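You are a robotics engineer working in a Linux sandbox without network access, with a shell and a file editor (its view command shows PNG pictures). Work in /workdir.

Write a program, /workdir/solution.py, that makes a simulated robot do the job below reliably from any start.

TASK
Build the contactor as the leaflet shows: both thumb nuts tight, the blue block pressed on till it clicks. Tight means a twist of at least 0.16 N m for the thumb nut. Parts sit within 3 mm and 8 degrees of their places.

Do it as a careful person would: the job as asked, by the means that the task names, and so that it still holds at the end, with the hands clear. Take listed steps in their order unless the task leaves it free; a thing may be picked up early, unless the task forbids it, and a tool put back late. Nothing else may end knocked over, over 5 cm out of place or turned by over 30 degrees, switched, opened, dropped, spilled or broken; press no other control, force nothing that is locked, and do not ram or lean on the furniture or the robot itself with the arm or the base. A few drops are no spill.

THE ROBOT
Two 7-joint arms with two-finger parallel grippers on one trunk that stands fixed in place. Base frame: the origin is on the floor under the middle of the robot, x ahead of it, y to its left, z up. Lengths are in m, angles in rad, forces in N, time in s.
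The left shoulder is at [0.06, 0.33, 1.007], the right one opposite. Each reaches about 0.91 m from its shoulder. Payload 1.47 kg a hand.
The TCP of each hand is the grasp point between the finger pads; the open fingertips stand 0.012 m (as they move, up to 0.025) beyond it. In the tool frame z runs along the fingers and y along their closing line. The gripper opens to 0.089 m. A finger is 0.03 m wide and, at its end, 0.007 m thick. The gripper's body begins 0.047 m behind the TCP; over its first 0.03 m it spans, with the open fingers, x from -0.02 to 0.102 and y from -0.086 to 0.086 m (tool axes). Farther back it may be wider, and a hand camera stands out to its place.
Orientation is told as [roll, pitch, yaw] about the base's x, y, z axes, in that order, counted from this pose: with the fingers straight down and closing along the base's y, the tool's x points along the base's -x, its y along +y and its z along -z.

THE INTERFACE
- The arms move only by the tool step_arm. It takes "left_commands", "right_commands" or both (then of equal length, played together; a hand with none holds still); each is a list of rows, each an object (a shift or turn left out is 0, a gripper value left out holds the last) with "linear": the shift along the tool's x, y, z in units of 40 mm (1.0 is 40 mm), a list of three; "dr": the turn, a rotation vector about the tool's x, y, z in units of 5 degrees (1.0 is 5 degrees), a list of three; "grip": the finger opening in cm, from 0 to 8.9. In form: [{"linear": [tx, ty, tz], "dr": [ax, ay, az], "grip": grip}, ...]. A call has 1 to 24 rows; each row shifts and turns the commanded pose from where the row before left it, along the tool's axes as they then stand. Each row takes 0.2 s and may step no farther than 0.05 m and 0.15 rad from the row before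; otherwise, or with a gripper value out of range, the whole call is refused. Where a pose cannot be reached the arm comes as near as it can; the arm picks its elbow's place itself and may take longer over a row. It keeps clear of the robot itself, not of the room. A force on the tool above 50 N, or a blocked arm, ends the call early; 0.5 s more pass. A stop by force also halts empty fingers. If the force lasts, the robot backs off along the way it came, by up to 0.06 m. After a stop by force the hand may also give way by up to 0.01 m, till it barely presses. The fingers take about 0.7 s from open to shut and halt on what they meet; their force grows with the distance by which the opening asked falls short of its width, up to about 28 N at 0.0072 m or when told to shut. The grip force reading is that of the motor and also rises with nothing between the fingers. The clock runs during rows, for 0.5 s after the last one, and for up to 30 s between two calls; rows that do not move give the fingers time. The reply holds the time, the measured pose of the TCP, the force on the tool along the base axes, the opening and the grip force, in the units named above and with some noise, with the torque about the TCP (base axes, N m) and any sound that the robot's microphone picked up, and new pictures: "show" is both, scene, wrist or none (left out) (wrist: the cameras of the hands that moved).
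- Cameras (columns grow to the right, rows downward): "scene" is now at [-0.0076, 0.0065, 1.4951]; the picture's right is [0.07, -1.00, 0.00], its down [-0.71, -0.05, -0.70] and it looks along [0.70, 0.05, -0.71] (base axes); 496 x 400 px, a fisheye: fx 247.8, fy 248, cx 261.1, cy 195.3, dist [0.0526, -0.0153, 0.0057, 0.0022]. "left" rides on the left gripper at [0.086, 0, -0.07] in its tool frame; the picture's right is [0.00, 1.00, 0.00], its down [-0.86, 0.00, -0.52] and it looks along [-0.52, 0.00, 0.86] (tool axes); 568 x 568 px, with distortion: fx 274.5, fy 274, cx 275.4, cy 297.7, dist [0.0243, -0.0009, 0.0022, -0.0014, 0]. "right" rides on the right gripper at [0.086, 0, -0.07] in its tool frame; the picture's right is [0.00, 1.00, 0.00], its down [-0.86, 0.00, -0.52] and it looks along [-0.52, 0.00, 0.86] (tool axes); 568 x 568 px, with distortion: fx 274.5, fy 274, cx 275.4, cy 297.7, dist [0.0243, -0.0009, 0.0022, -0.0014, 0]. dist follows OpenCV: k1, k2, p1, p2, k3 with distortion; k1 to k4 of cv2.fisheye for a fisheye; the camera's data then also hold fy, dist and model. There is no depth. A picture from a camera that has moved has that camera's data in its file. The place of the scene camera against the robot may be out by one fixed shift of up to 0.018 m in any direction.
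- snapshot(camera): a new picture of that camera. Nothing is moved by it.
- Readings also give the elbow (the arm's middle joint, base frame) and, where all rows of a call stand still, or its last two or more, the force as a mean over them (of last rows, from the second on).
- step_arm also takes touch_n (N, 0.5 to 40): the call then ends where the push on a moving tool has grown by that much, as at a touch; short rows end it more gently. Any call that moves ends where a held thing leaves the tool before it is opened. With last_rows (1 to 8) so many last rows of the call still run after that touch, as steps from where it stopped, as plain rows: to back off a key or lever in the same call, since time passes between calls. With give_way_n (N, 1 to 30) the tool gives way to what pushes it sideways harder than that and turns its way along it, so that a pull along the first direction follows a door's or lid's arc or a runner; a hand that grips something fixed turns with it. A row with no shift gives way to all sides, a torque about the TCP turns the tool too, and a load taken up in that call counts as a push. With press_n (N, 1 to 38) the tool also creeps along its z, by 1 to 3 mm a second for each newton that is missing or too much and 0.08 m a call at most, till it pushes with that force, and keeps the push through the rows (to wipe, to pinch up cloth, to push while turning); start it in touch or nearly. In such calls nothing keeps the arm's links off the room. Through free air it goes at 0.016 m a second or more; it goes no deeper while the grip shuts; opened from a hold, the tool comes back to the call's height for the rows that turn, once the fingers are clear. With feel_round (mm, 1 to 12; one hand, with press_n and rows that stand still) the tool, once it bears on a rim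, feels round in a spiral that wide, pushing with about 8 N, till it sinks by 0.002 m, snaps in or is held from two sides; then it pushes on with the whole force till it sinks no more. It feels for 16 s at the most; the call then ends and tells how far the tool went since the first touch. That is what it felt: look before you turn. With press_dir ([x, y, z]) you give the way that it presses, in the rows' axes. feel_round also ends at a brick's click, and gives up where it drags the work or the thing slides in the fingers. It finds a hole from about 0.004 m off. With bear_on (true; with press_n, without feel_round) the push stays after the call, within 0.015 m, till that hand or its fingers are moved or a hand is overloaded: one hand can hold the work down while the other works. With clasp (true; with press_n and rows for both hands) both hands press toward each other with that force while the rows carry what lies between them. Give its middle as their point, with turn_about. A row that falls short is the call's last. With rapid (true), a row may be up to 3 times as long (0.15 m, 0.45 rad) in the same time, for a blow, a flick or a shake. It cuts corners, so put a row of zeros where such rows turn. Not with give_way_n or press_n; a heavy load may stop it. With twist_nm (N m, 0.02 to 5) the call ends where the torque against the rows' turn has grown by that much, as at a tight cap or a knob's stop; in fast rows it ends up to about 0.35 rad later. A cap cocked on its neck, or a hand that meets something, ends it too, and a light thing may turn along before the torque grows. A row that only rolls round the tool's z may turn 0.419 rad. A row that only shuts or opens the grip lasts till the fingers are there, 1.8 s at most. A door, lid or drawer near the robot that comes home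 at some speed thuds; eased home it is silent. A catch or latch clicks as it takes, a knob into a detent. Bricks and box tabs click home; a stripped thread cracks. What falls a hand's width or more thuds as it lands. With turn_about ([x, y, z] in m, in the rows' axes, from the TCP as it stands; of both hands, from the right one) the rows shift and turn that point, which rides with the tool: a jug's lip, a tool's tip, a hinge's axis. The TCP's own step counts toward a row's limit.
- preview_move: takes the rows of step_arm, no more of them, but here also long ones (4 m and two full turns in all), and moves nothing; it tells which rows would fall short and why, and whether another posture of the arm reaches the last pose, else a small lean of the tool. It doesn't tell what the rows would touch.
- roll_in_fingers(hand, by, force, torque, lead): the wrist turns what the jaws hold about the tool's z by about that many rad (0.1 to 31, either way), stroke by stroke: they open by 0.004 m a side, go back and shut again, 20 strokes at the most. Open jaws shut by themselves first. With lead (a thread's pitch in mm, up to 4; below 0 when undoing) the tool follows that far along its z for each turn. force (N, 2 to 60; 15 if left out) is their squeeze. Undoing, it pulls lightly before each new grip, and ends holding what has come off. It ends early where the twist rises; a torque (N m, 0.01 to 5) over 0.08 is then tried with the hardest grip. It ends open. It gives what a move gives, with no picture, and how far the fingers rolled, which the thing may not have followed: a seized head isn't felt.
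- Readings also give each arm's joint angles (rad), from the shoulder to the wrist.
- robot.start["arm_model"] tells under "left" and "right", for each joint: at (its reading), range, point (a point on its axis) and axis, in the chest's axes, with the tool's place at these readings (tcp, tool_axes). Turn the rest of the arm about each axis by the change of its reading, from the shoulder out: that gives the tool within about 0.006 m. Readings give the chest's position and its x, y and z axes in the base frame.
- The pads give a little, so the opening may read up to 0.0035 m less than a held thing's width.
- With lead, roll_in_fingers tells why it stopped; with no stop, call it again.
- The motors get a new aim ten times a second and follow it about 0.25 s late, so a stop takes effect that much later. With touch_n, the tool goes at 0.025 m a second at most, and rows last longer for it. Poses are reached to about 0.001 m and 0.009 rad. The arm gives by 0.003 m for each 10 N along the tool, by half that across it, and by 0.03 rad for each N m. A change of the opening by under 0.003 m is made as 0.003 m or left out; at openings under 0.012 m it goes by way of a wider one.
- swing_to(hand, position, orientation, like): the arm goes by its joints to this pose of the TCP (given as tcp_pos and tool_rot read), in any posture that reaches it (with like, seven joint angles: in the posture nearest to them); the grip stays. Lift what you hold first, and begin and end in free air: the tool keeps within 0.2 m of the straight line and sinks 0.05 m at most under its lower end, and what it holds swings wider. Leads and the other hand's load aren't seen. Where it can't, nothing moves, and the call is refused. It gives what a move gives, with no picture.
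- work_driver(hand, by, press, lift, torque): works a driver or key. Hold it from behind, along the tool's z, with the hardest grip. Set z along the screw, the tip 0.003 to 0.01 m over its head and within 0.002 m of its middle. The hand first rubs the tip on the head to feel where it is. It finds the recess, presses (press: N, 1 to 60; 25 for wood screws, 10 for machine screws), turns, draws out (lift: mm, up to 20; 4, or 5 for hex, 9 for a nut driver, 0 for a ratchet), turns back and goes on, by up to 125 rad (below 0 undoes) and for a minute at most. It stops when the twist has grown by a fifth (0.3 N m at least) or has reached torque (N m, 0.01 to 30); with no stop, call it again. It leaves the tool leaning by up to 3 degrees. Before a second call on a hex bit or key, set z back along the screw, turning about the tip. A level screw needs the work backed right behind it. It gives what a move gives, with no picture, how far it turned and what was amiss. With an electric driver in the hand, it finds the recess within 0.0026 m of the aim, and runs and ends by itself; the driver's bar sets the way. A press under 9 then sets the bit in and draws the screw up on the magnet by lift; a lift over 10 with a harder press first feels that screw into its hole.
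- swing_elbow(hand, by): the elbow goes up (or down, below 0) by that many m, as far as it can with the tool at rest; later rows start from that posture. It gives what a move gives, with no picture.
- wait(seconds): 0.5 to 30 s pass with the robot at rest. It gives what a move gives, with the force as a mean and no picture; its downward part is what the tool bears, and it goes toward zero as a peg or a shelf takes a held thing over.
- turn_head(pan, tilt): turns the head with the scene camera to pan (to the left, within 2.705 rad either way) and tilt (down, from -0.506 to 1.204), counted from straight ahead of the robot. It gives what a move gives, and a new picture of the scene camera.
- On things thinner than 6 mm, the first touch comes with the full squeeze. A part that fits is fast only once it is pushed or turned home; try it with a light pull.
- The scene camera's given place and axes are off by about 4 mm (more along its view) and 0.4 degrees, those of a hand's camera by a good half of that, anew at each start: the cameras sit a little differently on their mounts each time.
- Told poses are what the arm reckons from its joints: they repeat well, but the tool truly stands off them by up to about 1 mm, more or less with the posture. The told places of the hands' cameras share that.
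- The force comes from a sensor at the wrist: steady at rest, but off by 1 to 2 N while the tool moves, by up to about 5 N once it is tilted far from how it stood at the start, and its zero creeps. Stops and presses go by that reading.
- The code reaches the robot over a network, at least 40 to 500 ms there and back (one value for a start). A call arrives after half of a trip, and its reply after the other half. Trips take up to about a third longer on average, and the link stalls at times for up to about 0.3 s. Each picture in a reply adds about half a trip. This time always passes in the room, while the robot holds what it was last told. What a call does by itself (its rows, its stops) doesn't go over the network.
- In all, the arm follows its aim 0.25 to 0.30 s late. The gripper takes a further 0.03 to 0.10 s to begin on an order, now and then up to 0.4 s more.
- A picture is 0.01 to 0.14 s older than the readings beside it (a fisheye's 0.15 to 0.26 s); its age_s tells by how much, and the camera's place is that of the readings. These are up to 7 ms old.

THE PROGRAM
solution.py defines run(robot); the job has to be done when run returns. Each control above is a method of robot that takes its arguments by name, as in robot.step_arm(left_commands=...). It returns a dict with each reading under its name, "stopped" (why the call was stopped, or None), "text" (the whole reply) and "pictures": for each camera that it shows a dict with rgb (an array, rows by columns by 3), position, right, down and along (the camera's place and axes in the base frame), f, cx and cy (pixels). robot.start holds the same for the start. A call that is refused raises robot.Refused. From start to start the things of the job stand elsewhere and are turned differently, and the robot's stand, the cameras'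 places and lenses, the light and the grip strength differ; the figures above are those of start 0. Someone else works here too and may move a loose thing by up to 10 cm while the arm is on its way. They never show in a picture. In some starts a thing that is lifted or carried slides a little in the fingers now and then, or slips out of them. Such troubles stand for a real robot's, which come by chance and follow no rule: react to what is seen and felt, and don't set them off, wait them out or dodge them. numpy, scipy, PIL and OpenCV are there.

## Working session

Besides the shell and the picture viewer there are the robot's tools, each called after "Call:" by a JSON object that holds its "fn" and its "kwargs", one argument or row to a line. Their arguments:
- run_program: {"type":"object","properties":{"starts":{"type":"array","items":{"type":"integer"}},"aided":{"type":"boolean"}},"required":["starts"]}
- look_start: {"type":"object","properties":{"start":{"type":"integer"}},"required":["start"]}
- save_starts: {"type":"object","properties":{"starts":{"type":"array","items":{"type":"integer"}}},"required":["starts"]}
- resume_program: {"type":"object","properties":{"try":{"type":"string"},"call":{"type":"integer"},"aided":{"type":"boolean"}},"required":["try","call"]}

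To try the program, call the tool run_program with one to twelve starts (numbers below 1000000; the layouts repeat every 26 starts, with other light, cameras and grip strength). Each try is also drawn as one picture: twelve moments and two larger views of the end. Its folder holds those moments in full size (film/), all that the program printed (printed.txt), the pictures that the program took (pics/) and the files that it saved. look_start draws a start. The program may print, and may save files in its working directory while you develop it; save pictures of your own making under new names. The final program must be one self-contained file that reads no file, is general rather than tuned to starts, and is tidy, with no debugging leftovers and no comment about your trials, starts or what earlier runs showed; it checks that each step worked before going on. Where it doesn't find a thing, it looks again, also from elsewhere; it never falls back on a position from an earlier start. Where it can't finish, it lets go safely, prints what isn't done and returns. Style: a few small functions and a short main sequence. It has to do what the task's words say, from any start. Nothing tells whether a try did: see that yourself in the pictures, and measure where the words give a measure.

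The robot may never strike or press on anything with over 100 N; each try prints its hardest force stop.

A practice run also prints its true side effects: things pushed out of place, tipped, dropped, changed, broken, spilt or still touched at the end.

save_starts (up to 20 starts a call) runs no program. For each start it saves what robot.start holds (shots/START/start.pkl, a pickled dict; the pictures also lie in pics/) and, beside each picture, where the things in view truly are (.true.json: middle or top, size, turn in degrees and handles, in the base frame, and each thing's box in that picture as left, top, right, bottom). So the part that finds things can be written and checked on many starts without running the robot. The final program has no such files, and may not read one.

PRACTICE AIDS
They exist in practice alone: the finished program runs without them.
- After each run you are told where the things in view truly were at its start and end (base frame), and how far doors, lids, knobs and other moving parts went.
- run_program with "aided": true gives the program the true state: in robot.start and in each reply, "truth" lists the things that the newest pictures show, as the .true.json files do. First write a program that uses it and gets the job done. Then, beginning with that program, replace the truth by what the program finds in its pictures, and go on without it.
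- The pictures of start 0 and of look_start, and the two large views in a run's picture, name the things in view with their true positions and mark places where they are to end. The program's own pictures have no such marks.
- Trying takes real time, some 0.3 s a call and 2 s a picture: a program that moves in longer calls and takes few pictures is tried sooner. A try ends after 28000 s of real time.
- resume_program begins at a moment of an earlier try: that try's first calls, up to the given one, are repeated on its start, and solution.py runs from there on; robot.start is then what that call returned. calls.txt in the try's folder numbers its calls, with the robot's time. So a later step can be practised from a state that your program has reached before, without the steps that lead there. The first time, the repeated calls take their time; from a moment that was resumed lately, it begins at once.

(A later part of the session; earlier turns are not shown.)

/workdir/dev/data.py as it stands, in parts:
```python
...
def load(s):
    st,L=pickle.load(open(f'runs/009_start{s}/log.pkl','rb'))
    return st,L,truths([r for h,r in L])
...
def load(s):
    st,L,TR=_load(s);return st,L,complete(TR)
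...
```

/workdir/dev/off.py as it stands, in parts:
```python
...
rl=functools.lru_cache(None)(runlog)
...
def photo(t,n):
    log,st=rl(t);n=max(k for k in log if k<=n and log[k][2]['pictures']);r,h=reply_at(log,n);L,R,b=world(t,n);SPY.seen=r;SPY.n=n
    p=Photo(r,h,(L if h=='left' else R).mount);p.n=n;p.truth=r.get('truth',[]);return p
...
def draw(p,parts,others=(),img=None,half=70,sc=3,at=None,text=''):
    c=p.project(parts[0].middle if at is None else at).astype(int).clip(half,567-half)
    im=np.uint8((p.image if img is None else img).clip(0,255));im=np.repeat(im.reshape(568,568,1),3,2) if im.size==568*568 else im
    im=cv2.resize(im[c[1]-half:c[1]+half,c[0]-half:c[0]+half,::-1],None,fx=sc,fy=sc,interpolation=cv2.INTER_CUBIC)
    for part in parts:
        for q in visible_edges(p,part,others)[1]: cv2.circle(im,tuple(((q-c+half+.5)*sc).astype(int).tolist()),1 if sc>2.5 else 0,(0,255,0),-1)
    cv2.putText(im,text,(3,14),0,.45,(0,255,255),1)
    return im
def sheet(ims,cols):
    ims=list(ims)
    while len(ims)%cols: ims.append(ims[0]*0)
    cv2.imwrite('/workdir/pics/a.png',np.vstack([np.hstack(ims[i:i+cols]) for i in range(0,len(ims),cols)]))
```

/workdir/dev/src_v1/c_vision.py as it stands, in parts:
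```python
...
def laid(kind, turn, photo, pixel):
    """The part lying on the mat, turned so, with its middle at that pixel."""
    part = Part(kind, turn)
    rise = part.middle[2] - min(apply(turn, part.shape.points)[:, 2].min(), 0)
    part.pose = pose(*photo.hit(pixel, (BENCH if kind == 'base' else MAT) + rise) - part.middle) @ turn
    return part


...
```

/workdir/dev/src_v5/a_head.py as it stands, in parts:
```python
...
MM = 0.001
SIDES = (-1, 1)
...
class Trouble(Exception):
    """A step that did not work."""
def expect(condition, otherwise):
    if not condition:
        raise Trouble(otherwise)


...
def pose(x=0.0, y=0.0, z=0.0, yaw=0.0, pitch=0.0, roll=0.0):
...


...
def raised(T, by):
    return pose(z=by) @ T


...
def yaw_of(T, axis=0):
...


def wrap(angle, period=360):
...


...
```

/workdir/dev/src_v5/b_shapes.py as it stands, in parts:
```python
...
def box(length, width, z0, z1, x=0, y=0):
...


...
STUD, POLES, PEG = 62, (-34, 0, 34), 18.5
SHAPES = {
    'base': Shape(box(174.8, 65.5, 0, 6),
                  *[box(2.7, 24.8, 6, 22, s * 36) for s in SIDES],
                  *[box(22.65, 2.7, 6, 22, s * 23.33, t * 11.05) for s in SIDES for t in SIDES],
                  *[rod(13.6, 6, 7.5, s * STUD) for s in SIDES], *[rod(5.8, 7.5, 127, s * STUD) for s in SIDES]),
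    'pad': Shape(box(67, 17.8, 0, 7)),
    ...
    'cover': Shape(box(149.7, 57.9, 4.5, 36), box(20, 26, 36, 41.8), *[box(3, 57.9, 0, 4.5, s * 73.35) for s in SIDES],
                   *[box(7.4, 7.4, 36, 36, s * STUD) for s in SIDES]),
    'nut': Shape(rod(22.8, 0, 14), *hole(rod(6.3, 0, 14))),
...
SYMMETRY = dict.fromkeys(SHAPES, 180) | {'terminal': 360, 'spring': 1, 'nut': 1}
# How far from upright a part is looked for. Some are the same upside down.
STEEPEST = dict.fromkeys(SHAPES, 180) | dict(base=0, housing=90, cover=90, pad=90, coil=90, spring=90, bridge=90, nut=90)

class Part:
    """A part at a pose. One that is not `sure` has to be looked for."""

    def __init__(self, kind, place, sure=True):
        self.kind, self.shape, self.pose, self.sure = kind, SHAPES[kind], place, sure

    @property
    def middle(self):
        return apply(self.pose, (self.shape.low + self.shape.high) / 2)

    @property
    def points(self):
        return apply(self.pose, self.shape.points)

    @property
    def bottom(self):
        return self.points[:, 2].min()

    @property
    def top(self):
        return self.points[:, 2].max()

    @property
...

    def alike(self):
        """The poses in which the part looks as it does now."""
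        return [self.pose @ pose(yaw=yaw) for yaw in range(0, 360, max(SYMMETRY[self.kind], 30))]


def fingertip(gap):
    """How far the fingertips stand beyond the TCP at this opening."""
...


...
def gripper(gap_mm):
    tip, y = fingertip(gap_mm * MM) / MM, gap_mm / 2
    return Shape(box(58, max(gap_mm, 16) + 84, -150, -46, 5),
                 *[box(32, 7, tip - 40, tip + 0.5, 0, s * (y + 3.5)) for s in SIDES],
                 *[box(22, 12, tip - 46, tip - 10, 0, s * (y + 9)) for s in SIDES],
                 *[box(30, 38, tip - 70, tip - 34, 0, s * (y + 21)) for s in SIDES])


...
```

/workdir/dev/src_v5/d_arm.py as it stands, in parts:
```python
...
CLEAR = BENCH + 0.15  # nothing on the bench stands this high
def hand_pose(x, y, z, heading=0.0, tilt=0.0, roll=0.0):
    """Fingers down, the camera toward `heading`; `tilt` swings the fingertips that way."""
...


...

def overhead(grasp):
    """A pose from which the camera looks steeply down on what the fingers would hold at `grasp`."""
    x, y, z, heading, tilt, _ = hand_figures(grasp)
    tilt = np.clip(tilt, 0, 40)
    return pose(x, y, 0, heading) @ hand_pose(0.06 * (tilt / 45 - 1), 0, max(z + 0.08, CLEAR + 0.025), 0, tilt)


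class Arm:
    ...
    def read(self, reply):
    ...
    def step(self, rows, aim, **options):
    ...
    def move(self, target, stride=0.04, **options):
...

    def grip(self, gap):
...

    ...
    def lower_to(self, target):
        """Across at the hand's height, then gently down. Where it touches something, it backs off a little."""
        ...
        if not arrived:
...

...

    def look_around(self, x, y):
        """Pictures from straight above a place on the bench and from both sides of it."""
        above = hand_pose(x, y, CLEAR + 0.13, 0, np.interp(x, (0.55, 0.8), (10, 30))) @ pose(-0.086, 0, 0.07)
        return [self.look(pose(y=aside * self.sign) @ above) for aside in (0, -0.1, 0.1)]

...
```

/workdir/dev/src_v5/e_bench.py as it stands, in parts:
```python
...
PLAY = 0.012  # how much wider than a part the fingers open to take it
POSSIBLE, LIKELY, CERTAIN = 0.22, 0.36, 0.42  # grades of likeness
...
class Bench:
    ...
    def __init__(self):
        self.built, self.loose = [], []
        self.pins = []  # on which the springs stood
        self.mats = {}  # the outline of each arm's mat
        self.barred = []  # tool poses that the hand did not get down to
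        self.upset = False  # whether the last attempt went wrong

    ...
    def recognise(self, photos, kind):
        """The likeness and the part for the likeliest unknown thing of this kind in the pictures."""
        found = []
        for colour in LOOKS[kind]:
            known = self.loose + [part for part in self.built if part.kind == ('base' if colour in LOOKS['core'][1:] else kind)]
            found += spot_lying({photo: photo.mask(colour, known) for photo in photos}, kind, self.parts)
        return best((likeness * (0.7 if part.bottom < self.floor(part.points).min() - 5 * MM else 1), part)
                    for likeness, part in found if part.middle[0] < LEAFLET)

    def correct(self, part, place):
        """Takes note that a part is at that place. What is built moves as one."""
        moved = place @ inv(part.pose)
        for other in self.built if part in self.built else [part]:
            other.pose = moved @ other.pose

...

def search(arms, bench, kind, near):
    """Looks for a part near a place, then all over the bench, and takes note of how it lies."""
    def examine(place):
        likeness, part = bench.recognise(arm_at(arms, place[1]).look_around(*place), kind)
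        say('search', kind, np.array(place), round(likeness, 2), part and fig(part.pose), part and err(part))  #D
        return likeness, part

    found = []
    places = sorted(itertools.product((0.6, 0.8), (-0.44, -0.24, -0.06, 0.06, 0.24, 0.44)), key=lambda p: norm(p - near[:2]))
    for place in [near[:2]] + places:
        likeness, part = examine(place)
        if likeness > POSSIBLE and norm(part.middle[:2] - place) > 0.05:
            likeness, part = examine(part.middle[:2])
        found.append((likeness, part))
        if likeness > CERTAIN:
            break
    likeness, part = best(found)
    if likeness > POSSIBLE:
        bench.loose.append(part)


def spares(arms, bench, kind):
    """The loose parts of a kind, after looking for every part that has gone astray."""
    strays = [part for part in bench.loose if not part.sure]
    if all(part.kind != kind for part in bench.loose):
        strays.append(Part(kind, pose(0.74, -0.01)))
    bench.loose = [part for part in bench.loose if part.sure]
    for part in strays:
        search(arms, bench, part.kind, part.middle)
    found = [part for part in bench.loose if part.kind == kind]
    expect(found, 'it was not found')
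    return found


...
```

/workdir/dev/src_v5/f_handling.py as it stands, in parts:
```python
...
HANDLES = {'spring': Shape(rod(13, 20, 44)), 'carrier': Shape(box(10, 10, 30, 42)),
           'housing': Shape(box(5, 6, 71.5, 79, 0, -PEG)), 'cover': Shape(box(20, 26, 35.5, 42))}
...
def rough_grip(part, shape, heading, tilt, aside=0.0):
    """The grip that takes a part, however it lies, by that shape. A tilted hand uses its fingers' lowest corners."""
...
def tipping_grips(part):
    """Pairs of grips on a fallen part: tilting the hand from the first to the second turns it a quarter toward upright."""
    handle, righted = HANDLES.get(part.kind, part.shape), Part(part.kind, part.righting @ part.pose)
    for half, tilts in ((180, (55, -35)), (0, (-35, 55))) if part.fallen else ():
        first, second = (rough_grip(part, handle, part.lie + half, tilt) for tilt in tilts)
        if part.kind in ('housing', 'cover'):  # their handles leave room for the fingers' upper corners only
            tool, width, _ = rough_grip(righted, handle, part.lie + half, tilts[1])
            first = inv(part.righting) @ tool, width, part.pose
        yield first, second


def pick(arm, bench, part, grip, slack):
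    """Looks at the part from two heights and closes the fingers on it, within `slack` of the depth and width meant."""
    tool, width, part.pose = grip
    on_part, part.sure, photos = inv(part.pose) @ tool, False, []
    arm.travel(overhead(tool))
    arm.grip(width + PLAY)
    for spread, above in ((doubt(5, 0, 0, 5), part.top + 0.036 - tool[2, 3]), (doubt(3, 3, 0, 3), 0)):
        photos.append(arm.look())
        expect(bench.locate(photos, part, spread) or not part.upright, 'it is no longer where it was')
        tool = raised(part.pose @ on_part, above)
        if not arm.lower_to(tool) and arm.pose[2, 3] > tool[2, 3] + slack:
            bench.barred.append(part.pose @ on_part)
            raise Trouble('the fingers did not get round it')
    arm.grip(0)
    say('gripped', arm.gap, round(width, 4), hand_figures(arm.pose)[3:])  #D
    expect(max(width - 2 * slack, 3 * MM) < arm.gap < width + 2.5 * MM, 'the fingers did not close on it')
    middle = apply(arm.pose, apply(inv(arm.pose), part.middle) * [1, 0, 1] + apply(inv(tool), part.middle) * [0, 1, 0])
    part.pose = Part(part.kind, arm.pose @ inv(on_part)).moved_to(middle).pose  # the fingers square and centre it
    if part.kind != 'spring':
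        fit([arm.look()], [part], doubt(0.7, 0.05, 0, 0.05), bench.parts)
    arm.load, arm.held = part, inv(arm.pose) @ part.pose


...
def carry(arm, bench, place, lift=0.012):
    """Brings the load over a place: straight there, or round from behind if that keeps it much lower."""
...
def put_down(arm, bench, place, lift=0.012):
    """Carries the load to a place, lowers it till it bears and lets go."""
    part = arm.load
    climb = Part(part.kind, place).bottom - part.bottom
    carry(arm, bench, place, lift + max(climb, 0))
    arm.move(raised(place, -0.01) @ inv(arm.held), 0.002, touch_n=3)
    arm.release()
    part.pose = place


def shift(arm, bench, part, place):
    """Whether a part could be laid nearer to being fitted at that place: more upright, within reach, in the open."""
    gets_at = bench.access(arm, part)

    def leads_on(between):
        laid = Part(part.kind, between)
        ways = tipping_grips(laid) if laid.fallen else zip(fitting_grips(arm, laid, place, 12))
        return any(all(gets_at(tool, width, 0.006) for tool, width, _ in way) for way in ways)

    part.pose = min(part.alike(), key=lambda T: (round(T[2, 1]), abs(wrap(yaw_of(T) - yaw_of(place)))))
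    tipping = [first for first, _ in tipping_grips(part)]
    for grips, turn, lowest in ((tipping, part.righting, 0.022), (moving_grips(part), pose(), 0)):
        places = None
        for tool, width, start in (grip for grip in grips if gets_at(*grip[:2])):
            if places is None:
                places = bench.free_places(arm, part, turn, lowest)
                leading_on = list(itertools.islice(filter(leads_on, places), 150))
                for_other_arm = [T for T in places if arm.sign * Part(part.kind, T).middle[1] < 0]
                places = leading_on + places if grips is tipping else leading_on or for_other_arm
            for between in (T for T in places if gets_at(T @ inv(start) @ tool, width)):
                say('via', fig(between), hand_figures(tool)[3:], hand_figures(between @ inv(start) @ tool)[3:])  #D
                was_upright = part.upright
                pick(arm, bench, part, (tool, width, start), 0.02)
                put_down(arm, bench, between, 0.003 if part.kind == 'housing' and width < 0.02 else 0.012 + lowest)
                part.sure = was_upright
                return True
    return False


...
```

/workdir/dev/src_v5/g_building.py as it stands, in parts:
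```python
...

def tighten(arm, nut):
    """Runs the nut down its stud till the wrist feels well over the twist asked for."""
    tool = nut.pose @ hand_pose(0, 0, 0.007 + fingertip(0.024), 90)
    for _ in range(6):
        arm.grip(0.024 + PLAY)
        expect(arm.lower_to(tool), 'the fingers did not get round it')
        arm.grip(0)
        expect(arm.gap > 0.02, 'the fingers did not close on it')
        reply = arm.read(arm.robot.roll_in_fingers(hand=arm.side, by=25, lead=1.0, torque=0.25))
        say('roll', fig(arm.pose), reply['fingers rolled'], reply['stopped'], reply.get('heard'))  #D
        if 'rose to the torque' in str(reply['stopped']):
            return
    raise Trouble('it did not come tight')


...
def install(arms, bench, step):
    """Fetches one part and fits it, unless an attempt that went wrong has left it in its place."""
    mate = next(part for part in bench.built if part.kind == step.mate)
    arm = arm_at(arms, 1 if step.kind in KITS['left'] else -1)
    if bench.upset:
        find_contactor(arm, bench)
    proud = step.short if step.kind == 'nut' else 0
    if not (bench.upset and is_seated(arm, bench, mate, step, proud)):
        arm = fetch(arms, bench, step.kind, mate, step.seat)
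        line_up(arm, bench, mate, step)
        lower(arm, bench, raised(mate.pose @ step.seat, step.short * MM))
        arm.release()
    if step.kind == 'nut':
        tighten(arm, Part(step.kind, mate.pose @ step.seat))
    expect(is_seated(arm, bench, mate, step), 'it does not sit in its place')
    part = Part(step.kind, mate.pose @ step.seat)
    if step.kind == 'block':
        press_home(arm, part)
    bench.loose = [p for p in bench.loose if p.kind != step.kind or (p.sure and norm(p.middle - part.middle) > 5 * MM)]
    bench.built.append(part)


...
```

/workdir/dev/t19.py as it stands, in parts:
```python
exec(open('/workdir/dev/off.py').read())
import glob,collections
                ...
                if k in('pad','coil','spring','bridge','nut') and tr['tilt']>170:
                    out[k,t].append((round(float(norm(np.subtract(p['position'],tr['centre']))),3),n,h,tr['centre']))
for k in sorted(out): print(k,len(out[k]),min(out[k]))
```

```bash
cd /workdir; python - <<'E'
import cv2,numpy as np
def c(n,x,y,r=45):
    im=cv2.imread(f'runs/026_start305/pics/{n}_right.png');im=np.pad(im,((60,60),(60,60),(0,0)))[y-r+60:y+r+60,x-r+60:x+r+60]
    im=cv2.resize(im,(360,360),interpolation=cv2.INTER_CUBIC);im=np.clip(im*1.3,0,255).astype('uint8');cv2.putText(im,str(n),(3,14),0,.5,(0,255,255),1);return im
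cv2.imwrite('pics/a.png',np.vstack([np.hstack([c(950,280,330),c(954,280,360),c(1084,40,463),c(1078,352,225)]),np.hstack([c(1021,282,335),c(1025,280,360),c(1084,283,190),c(1080,210,220)])]))
E
```

```text
(no output)
```

View /workdir/pics/a.png

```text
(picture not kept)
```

```bash
cd /workdir; export OMP_NUM_THREADS=1 OPENBLAS_NUM_THREADS=1; cat > dev/t20.py <<'E'
exec(open('/workdir/dev/off.py').read())
ims=[]
for kind,t in (('bridge','023_start31'),('bridge','025_start216'),('pad','025_start212')):
    log,st=rl(t)
    for cond in (lambda a:a<5,lambda a:a>170):
        c=[]
        for n,(name,kw,r) in log.items():
            for h,p in r.get('pictures',{}).items():
                for tr in r.get('truth',[]):
                    if tr['name'].endswith(kind) and cond(tr['tilt']):
                        d=np.subtract(tr['centre'],p['position'])
                        if d@p['along']/norm(d)>.9: c.append((round(float(norm(d)),3),n,tr['centre'],tr['tilt']))
        for want in (.125,.135,.16,.2,.24):
            d,n,at,tl=min(c,key=lambda x:abs(x[0]-want));p=photo(t,n);half=int((8 if kind=='bridge' else 14)/d)
            ims.append(cv2.resize(draw(p,[],half=half,sc=280/2/half,at=np.array(at),text=f'{kind} {tl} {n}'),(280,280)))
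sheet(ims,5)
E
python dev/t20.py
```

```text
(no output)
```

View /workdir/pics/a.png

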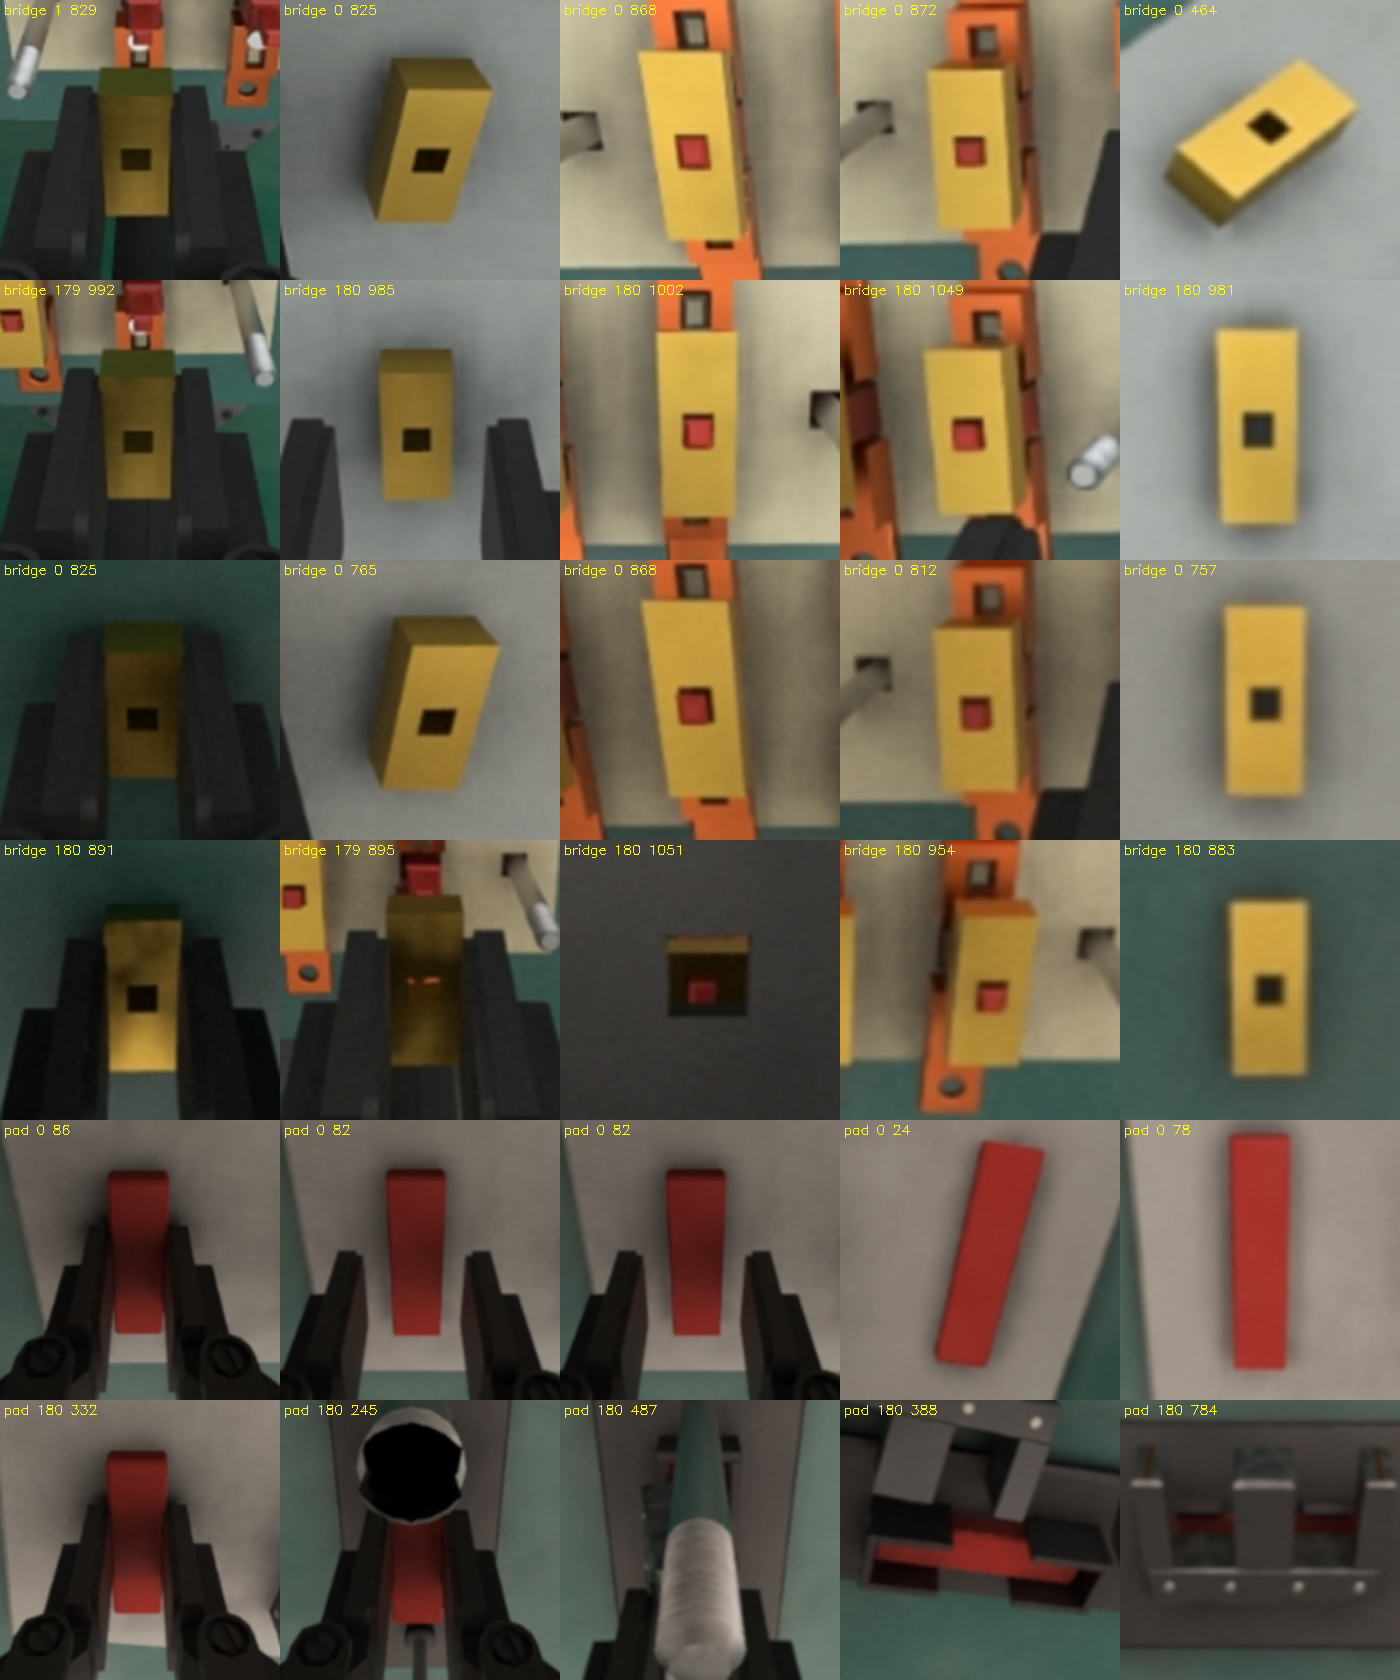

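```bash
cd /workdir; cat dev/t12.py dev/t15.py dev/t16.py dev/t17.py dev/sub.py dev/s.sh dev/tr.py
```

```text
exec(open('/workdir/dev/off.py').read())
# usage: t12.py try:n,n ...   re-run recognise on the look_around that ended at call n
ims=[]
for a in sys.argv[1:]:
    t,ns=a.split(':')
    for n in map(int,ns.split(',')):
        kind=[l for k,l in says(t) if k==n and l.startswith('search')][0].split()[1]
        ps=[photo(t,n)]
        for i in (0,1): ps.insert(0,photo(t,ps[0].n-1))
        L,R,b=world(t,n);b.loose=[p for p in b.loose if p.sure];t0=time.time()
        sc,p=b.recognise(ps,kind);print(t,n,kind,round(sc,2),p and fig(p.pose),p and err(p),'%.0fs'%(time.time()-t0))
        if p: ims+=[draw(ps[0],[p],b.parts,half=45,sc=2.6,text=f'{t[9:]}:{n} {sc:.2f}')]
if ims: sheet(ims,min(6,len(ims)))
exec(open('/workdir/dev/ds.py').read())
cv2.setNumThreads(1)
kinds=sys.argv[1].split(',');NEG=len(sys.argv)>2 and sys.argv[2]=='neg'
plain_blobs=blobs
def job(s):
    global blobs
    t,n,kind,nat,tr=s;ps=views(t,n);L,R,b=world(t,n);t0=time.time()
    l=[l for k,l in says(t) if k==n and l.startswith('DATA')][0]
    site=np.array(tr[0][:2] if tr else [float(x) for x in l.split('[')[1].split(']')[0].split()])
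    if not NEG: blobs=lambda p,m,k:[x for x in plain_blobs(p,m,k) if norm(p.hit(x[0],MAT)[:2]-site)<(.04 if tr else .4)]
    sc,p=b.recognise(ps,kind)
    tilt=p and round(np.degrees(np.arccos(p.pose[2,2].clip(-1,1))))
    e=round(norm(p.middle-tr[0])*1000) if p and tr else None
    ok=tr and p and e<4 and (abs(tilt-tr[2])<7 or STEEPEST[kind]==90 and abs(180-tilt-tr[2])<7)
    im=draw(ps[0],[p] if p else [],b.parts,half=50,sc=1.5,at=p.middle if p else np.r_[site,MAT],text=f'{t[9:]}:{n} {sc:.2f} {tilt}')
    return kind,f'{sc:.2f}'[1:]+('' if ok or not tr or NEG else f'!{t[9:]}:{n}(e{e} {tilt}/{tr[2]})'),im,(ok and sc>.5) or (NEG and sc<.3),time.time()-t0
S=list(samples())
if NEG:
    order='block nut terminal bridge carrier spring core coil pad'.split();rng=np.random.default_rng(0)
    S=[(*c[i][:2],k,0,None) for k in kinds for c in [[s for s in S if order.index(s[2])<order.index(k)]] for i in rng.choice(len(c),min(len(c),int(sys.argv[3])),False)]
with multiprocessing.Pool(2) as pool: R=pool.map(job,[s for k in kinds for s in S if s[2]==k],1)
for k in kinds: print(k,'%.0fs'%np.mean([r[4] for r in R if r[0]==k]),' '.join(sorted(r[1] for r in R if r[0]==k)))
ims=[r[2] for r in R if not r[3]]
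if ims: sheet(ims[:40],8)
exec(open('/workdir/dev/off.py').read())
# random fallen poses round the assembly -> plan only
def pick(arm,bench,part,grip,slack):
    arm.aim=arm.pose=grip[0];arm.gap=grip[1];part.pose=grip[2];arm.load=part;arm.held=inv(arm.pose)@part.pose;part.sure=False
    out.append('%d/%d/w%d'%(*hand_figures(arm.pose)[3:5].round(),arm.gap*1000+.5))
def put_down(arm,bench,place,lift=0):
    arm.load.pose=place if arm.load.kind=='housing' else Part(arm.load.kind,place).pose;out.append('>%d,%d'%(*arm.load.middle[:2]*1000,))
    p=arm.load;p.pose=raised(p.pose,bench.floor(p.middle[None])[0]-p.bottom);arm.load=None
def spares(arms,bench,kind): return [P]
def slide_contactor(arm,bench,place): bench.correct(bench.built[0],place);out.append('SLIDE')
Arm.park=lambda s:0
@functools.lru_cache(None)
def mats(t):
    log,st=rl(t);ns=[n for n in log if log[n][2]['pictures']];return {h:mat_outline(photo(t,n),world(t,0)[2].loose) for h,n in zip(KITS,(ns[0],ns[6]))}
def job(a):
    global out,P
    kind,seed=a;rng=np.random.default_rng(seed);t='021_start'+str(rng.choice([31,44,104,111]))
    n=[n for n,l in says(t) if l.startswith('===== '+('nut' if kind=='block' else kind))][-1];L,R,b=world(t,n);out=[];b.mats=mats(t)
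    step=next(s for s in STEPS if s.kind==kind);mate=next(p for p in b.built if p.kind==step.mate);P=next(p for p in b.loose if p.kind==kind)
    sg=1 if kind in KITS['left'] else -1
    while 1:
        q=Part(kind,pose(yaw=rng.uniform(0,360))@pose(roll=rng.choice([0,90,180][:STEEPEST[kind]//90+1-(kind in('core','carrier','pad'))])))
        xy=rng.uniform(.55,.8),sg*rng.uniform(-.05,.25);q=q.moved_to((*xy,1));q.pose=raised(q.pose,b.floor(q.points).max()-q.bottom)
        if not any(o.shape.holds(apply(inv(o.pose),q.points),.002).any() or q.shape.holds(apply(inv(q.pose),o.points),.002).any() for o in b.parts if o is not P): break
    P.pose=q.pose;t0=time.time()
    try: fetch([L,R],b,kind,mate,step.seat);ok=1
    except Trouble as e: ok=0
    return kind,ok,'SLIDE' in out,sum(o[0]=='>' for o in out),time.time()-t0,f'{seed}:{fig(q.pose).round()} '+' '.join(out[:7])
kinds=sys.argv[1].split(',')
with multiprocessing.Pool(2) as pool: R=pool.map(job,[(k,s) for k in kinds for s in range(int(sys.argv[2]))],1)
for k in kinds:
    r=[x for x in R if x[0]==k];print(k,'ok',sum(x[1] for x in r),'slides',sum(x[2] for x in r),'shifts %.1f'%np.mean([x[3] for x in r]),'max %.0fs'%max(x[4] for x in r))
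    for x in [x for x in r if not x[1]][:3]: print('   ',' '.join(x[5].split()))
exec(open('/workdir/dev/off.py').read())
# t17.py kind try:n ... -> picture and mask
ims=[]
for a in sys.argv[2:]:
    t,ns=a.split(':')
    for n in ns.split(','):
        p=photo(t,int(n));L,R,b=world(t,p.n)
        print(t,p.n,[(np.round(x['centre'],3),x['tilt']) for x in p.truth if x['name'].endswith(sys.argv[1])])
        m=p.mask(sys.argv[1])
        ims+=[cv2.resize(np.uint8(p.image[...,::-1].clip(0,255)),(480,480)),cv2.resize(np.repeat(m[...,None]*255,3,2),(480,480))]
sheet(ims,4)
def sub(f,a,b):
    s=open('/workdir/src/'+f).read(); assert s.count(a)==1,(f,s.count(a),a); open('/workdir/src/'+f,'w').write(s.replace(a,b))
#!/bin/bash
# s.sh try from to [grep -v pattern]
awk -F'[][]' -v a=$2 -v b=$3 '$2+0>=a && $2+0<=b' runs/$1/say.txt | grep -Ev "${4:-zzzz}" | sed 's/array(//g; s/\. / /g; s/\.\]/]/g' | cut -c1-${W:-150}
import glob,sys,re
# compact trouble list per try
for f in sorted(glob.glob(f'/workdir/runs/{sys.argv[1]}_*/say.txt')):
    o=[];inj=0
    for l in open(f):
        n=l.split()[0][1:-1];w=l.split()
        if 'INJECT' in l: o.append(f'\b| {n} +{w[2]}');inj=1
        elif 'TROUBLE slide' in l: o.append(f'{n} slide')
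        elif 'TROUBLE' in l:
            if not inj: o.append(f'{n} {w[2][:4]} '+re.sub(r'\b(the|it|fingers|its|is|was|has|of|in)\b ?','',' '.join(w[3:]))[:22].strip())
            inj=0
        elif 'DONE' in l or 'CRASH' in l: o.append(n+' '+w[1])
    print(f.split('/')[3][9:]+':',', '.join(o).replace(', \b',' ').replace('\b',''))
```

```bash
cd /workdir; export OMP_NUM_THREADS=1 OPENBLAS_NUM_THREADS=1; python dev/t16.py cover,housing,nut,terminal,block,bridge 16 > /tmp/t16_before.txt; cat /tmp/t16_before.txt | cut -c1-170
python - <<'E'
from dev.sub import sub
# --- either way up
sub('b_shapes.py',"""# How far from upright a part is looked for. Some are the same upside down.
STEEPEST = dict.fromkeys(SHAPES, 180) | dict(base=0, housing=90, cover=90, pad=90, coil=90, spring=90, bridge=90, nut=90)""",
"""# How far from upright a part is looked for. Some look the same upside down.
STEEPEST = dict.fromkeys(SHAPES, 180) | dict(base=0, pad=90, coil=90, spring=90, bridge=90, nut=90)""")
sub('b_shapes.py','''    @property
    def lie(self):
        """The heading of a fallen part's top or, if it is upside down, of its front."""
        return yaw_of(self.pose, 2 if self.pose[2, 2] > -0.7 else 1)
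''','''    @property
    def upside_down(self):
        return self.pose[2, 2] < -0.7

    @property
    def lie(self):
        """The heading of a fallen part's top or, if it is upside down, of its front or a long part's end."""
        return yaw_of(self.pose, int(self.shape.high[0] < 0.04) if self.upside_down else 2)
''')
sub('b_shapes.py','''    def alike(self):''','''    def turned_over(self):
        return Part(self.kind, self.pose @ pose(z=self.shape.high[2], roll=180), self.sure)

    def alike(self):''')
sub('b_shapes.py',"""                   *[box(7.4, 7.4, 36, 36, s * STUD) for s in SIDES]),""","""                   *[box(7.4, 7.4, 36, 36, s * STUD) for s in SIDES], box(143.7, 51.9, 4.5, 4.5)),""")
sub('e_bench.py','''def search(arms, bench, kind, near):
    """Looks for a part near a place, then all over the bench, and takes note of how it lies."""''','''def search(arms, bench, stray):
    """Looks for a part near where it was, then all over the bench, and takes note of how it lies."""''')
sub('e_bench.py','''    found = []
    places = sorted(itertools.product((0.6, 0.8), (-0.44, -0.24, -0.06, 0.06, 0.24, 0.44)), key=lambda p: norm(p - near[:2]))
    for place in [near[:2]] + places:''','''    kind, near, found = stray.kind, stray.middle[:2], []
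    places = sorted(itertools.product((0.6, 0.8), (-0.44, -0.24, -0.06, 0.06, 0.24, 0.44)), key=lambda p: norm(p - near))
    for place in [near] + places:''')
sub('e_bench.py','''    if likeness > POSSIBLE:
        bench.loose.append(part)
''','''    if likeness > POSSIBLE:
        ends_mistaken = STEEPEST[kind] == 90 and part.pose[:, 2] @ stray.pose[:, 2] < -0.5
        bench.loose.append(part.turned_over() if ends_mistaken else part)
''')
sub('e_bench.py',"search(arms, bench, part.kind, part.middle)","search(arms, bench, part)")
sub('e_bench.py','''    def correct(self, part, place):''','''    def strike_off(self, part):
        """Forgets the loose part that has turned up as this one."""
        self.loose = [p for p in self.loose if p.kind != part.kind or (p.sure and norm(p.middle - part.middle) > 5 * MM)]

    def correct(self, part, place):''')
sub('g_building.py',"""    bench.loose = [p for p in bench.loose if p.kind != step.kind or (p.sure and norm(p.middle - part.middle) > 5 * MM)]
""","""    bench.strike_off(part)
""")
sub('g_building.py','''def tighten(arm, nut):
    """Runs the nut down its stud till the wrist feels well over the twist asked for."""
    tool = nut.pose @ hand_pose(0, 0, 0.007 + fingertip(0.024), 90)
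    for _ in range(6):
        arm.grip(0.024 + PLAY)
        expect(arm.lower_to(tool), 'the fingers did not get round it')
        arm.grip(0)
        expect(arm.gap > 0.02, 'the fingers did not close on it')
''','''def grip_nut(arm, nut):
    arm.grip(0.024 + PLAY)
    expect(arm.lower_to(nut.pose @ hand_pose(0, 0, 0.007 + fingertip(0.024), 90)), 'the fingers did not get round it')
    arm.grip(0)
    expect(arm.gap > 0.02, 'the fingers did not close on it')


def tighten(arm, bench, nut):
    """Runs the nut down its stud till the wrist feels well over the twist asked for.

    It takes the thread one way up only, so if it stays loose it is lifted off to be turned over.
    """
    for _ in range(4):
        grip_nut(arm, nut)
''')
sub('g_building.py','''            return
    raise Trouble('it did not come tight')''','''            return
    grip_nut(arm, nut)
    held = inv(arm.pose) @ nut.turned_over().pose
    if arm.move(raised(arm.aim, 0.016), MM, touch_n=2):
        bench.strike_off(nut)
        bench.loose.append(nut)
        arm.load, arm.held, nut.pose, nut.sure = nut, held, arm.pose @ held, False
    raise Trouble('it did not come tight')''')
sub('g_building.py',"tighten(arm, Part(","tighten(arm, bench, Part(")
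E
grep -n "yaw_of(place)" src/f_handling.py
```

```text
cover ok 15 slides 2 shifts 1.2 max 4s
    10:[737. 11. 769. 90. 0. 75.] SLIDE
housing ok 16 slides 0 shifts 1.3 max 2s
nut ok 16 slides 2 shifts 1.3 max 7s
terminal ok 16 slides 0 shifts 1.8 max 11s
block ok 16 slides 2 shifts 1.8 max 9s
bridge ok 16 slides 0 shifts 1.3 max 6s
19:    starts = sorted(part.alike(), key=lambda T: abs(wrap(yaw_of(T) - yaw_of(place))))
124:    part.pose = min(part.alike(), key=lambda T: (round(T[2, 1]), abs(wrap(yaw_of(T) - yaw_of(place)))))
153:    bench.correct(base, at_height(pose(*apply(arm.pose, inv(on_base)[:3, 3]), yaw_of(place)), BENCH))
```

```bash
cd /workdir; export OMP_NUM_THREADS=1 OPENBLAS_NUM_THREADS=1
python - <<'E'
from dev.sub import sub
sub('f_handling.py',"""    part.pose = min(part.alike(), key=lambda T: (round(T[2, 1]), abs(wrap(yaw_of(T) - yaw_of(place)))))
""","""    heading = 0 if part.upside_down else yaw_of(place)
    part.pose = min(part.alike(), key=lambda T: (round(T[2, 1]), abs(wrap(yaw_of(T) - heading))))
""")
sub('f_handling.py','''        if part.kind in ('housing', 'cover'):  # their handles leave room for the fingers' upper corners only
''','''        if part.upside_down and part.kind in HANDLES:  # it lies on its handle
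            first, second = (rough_grip(part, part.shape, part.lie + half, tilt, 0.04 - half / 2250) for tilt in tilts)
        elif part.kind in ('housing', 'cover'):  # their handles leave room for the fingers' upper corners only
''')
sub('f_handling.py',"""    part = arm.load
    climb = Part(part.kind, place).bottom - part.bottom
    carry(arm, bench, place, lift + max(climb, 0))""","""    part, laid = arm.load, Part(arm.load.kind, place)
    carry(arm, bench, place, lift + max(laid.bottom - part.bottom, (place @ inv(arm.held) - arm.pose)[2, 3], 0))""")
sub('f_handling.py',"""                was_upright = part.upright
                pick(arm, bench, part, (tool, width, start), 0.02)
""","""                was_upright = part.upright
                pick(arm, bench, part, (tool, width, start), 0.02)
                held_squarely = arm.gap > width - 3 * MM
""")
sub('f_handling.py',"part.sure = was_upright\n","part.sure = was_upright and held_squarely\n")
sub('f_handling.py',"""    expect(max(width - 2 * slack, 3 * MM) < arm.gap < width + 2.5 * MM, 'the fingers did not close on it')
""","""    if not max(width - 2 * slack, 3 * MM) < arm.gap < width + 2.5 * MM:
        bench.barred.append(tool)
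        raise Trouble('the fingers did not close on it')
""")
sub('e_bench.py',"# tool poses that the hand did not get down to","# the tool poses of grips that failed")
sub('b_shapes.py',"""                 *[box(30, 38, tip - 70, tip - 34, 0, s * (y + 21)) for s in SIDES])""","""                 *[box(30, 38, tip - 70, tip - 34, 0, s * (y + 21)) for s in SIDES],
                 *[box(26, 30, -90, -41, 0, s * (45 + 0.29 * gap_mm)) for s in SIDES])""")
E
sed -i 's/\[:STEEPEST\[kind\]\/\/90+1-(kind in(.core.,.carrier.,.pad.))\]/[:STEEPEST[kind]\/\/90+1-(kind in("core","carrier","pad"))] if len(sys.argv)<4 else [180]/' dev/t16.py
python dev/t16.py cover,housing,nut 12 flip | cut -c1-200;  python dev/t16.py nut,terminal,block,bridge 16 | cut -c1-200
```

```text
cover ok 12 slides 0 shifts 3.1 max 6s
housing ok 9 slides 0 shifts 2.6 max 6s
    2:[754. -22. 819. 180. 0. 108.]
    3:[ 750. 125. 827. -180. 0. 85.]
    11:[782. -29. 819. 180. 0. 53.] 53/30/w58 >635,-549 53/-35/w58 >635,-549
nut ok 12 slides 1 shifts 2.4 max 8s
nut ok 16 slides 2 shifts 1.3 max 8s
terminal ok 16 slides 0 shifts 1.8 max 12s
block ok 16 slides 2 shifts 1.8 max 9s
bridge ok 16 slides 0 shifts 1.3 max 7s
```

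```bash
cd /workdir; export OMP_NUM_THREADS=1 OPENBLAS_NUM_THREADS=1
python - <<'E'
from dev.sub import sub
s=open('src/f_handling.py').read()
a=s.index("    for half, tilts in ((180");b=s.index("        yield first, second")
s=s[:a]+'''    for heading, tilts, aside in ((part.lie + 180, (55, -35), -0.04), (part.lie, (-35, 55), 0.04)) if part.fallen else ():
        first, second = (rough_grip(part, handle, heading, tilt) for tilt in tilts)
        if part.upside_down and part.is_long:  # it lies on its handle, so it is stood on end
            first, second = (rough_grip(part, part.shape, heading, tilt, aside) for tilt in tilts)
        elif part.kind in ('housing', 'cover'):  # their handles leave room for the fingers' upper corners only
            tool, width, _ = rough_grip(righted, handle, heading, tilts[1])
            first = inv(part.righting) @ tool, width, part.pose
'''+s[b:]
open('src/f_handling.py','w').write(s)
sub('b_shapes.py',"int(self.shape.high[0] < 0.04) if self.upside_down else 2","(0 if self.is_long else 1) if self.upside_down else 2")
sub('b_shapes.py',"""kind, SHAPES[kind], place, sure
""","""kind, SHAPES[kind], place, sure
        self.is_long = self.shape.high[0] > 0.04
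""")
sub('d_arm.py','''def overhead(grasp):
    """A pose from which the camera looks steeply down on what the fingers would hold at `grasp`."""''','''def overhead(grasp, part):
    """A pose from which the camera looks steeply down on the part that the fingers would hold at `grasp`."""''')
sub('d_arm.py',"max(z + 0.08, CLEAR + 0.025), 0, tilt)","max(z + 0.08, part.top + 0.045, CLEAR + 0.025), 0, tilt)")
sub('f_handling.py',"overhead(tool)","overhead(tool, part)")
sub('d_arm.py',"def look_around(self, x, y):","def look_around(self, x, y, higher=0.0):")
sub('d_arm.py',"CLEAR + 0.13, 0, np","CLEAR + 0.13 + higher, 0, np")
sub('e_bench.py',".look_around(*place), kind)",".look_around(*place, 0.025 * stray.is_long), kind)")
E
python dev/t12.py 025_start217:858,864 025_start219:1035 025_start214:589 025_start215:1099,1309; grep -h "search cover" runs/025_start218/say.txt | head -3 | cut -c1-150
```

```text
025_start217 858 cover 0.74 [ 747.9  -81.1  783.5 -180.     0.   -94.9] T[ 1.1  0.1 -0.6] -0 179 13s
025_start217 864 cover 0.52 [ 747.8  -83.4  785.7 -180.     0.   -95. ] T[ 1.2  2.4 -2.8] 0 179 11s
025_start219 1035 cover 0.6 [ 675.2  -32.3  783.4 -180.     0.  -122.7] T[-1.2  0.3 -1.5] -0 180 10s
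025_start214 589 housing 0 None None 5s
025_start215 1099 nut 0.2 [ 628.3 -154.   758.7 -171.6   90.     0. ] T[ 3.6  0.  -3.8] -0 0 1s
025_start215 1309 nut 0.31 [ 625.4 -153.9  747.3    0.     0.     4.9] T[-0.4  0.9  0.7] 0 0 3s
[927] search cover [0.66 -0.1 ] 0.33 [760.9 -47.3 737.9 0. 0. 103.3] T[0.1 -1.7 2.2] -0 180
[933] search cover [0.76 -0.05] 0.31 [759.8 -46.3 744.5 0. 0. 103. ] T[1.2 -2.7 -4.4] -0 180
[939] search cover [0.6 -0.06] 0.23 [760.4 -4.8 818.3 41.7 84.9 -124.7] T[20.9 -39.4 -58.7] 48 180
```

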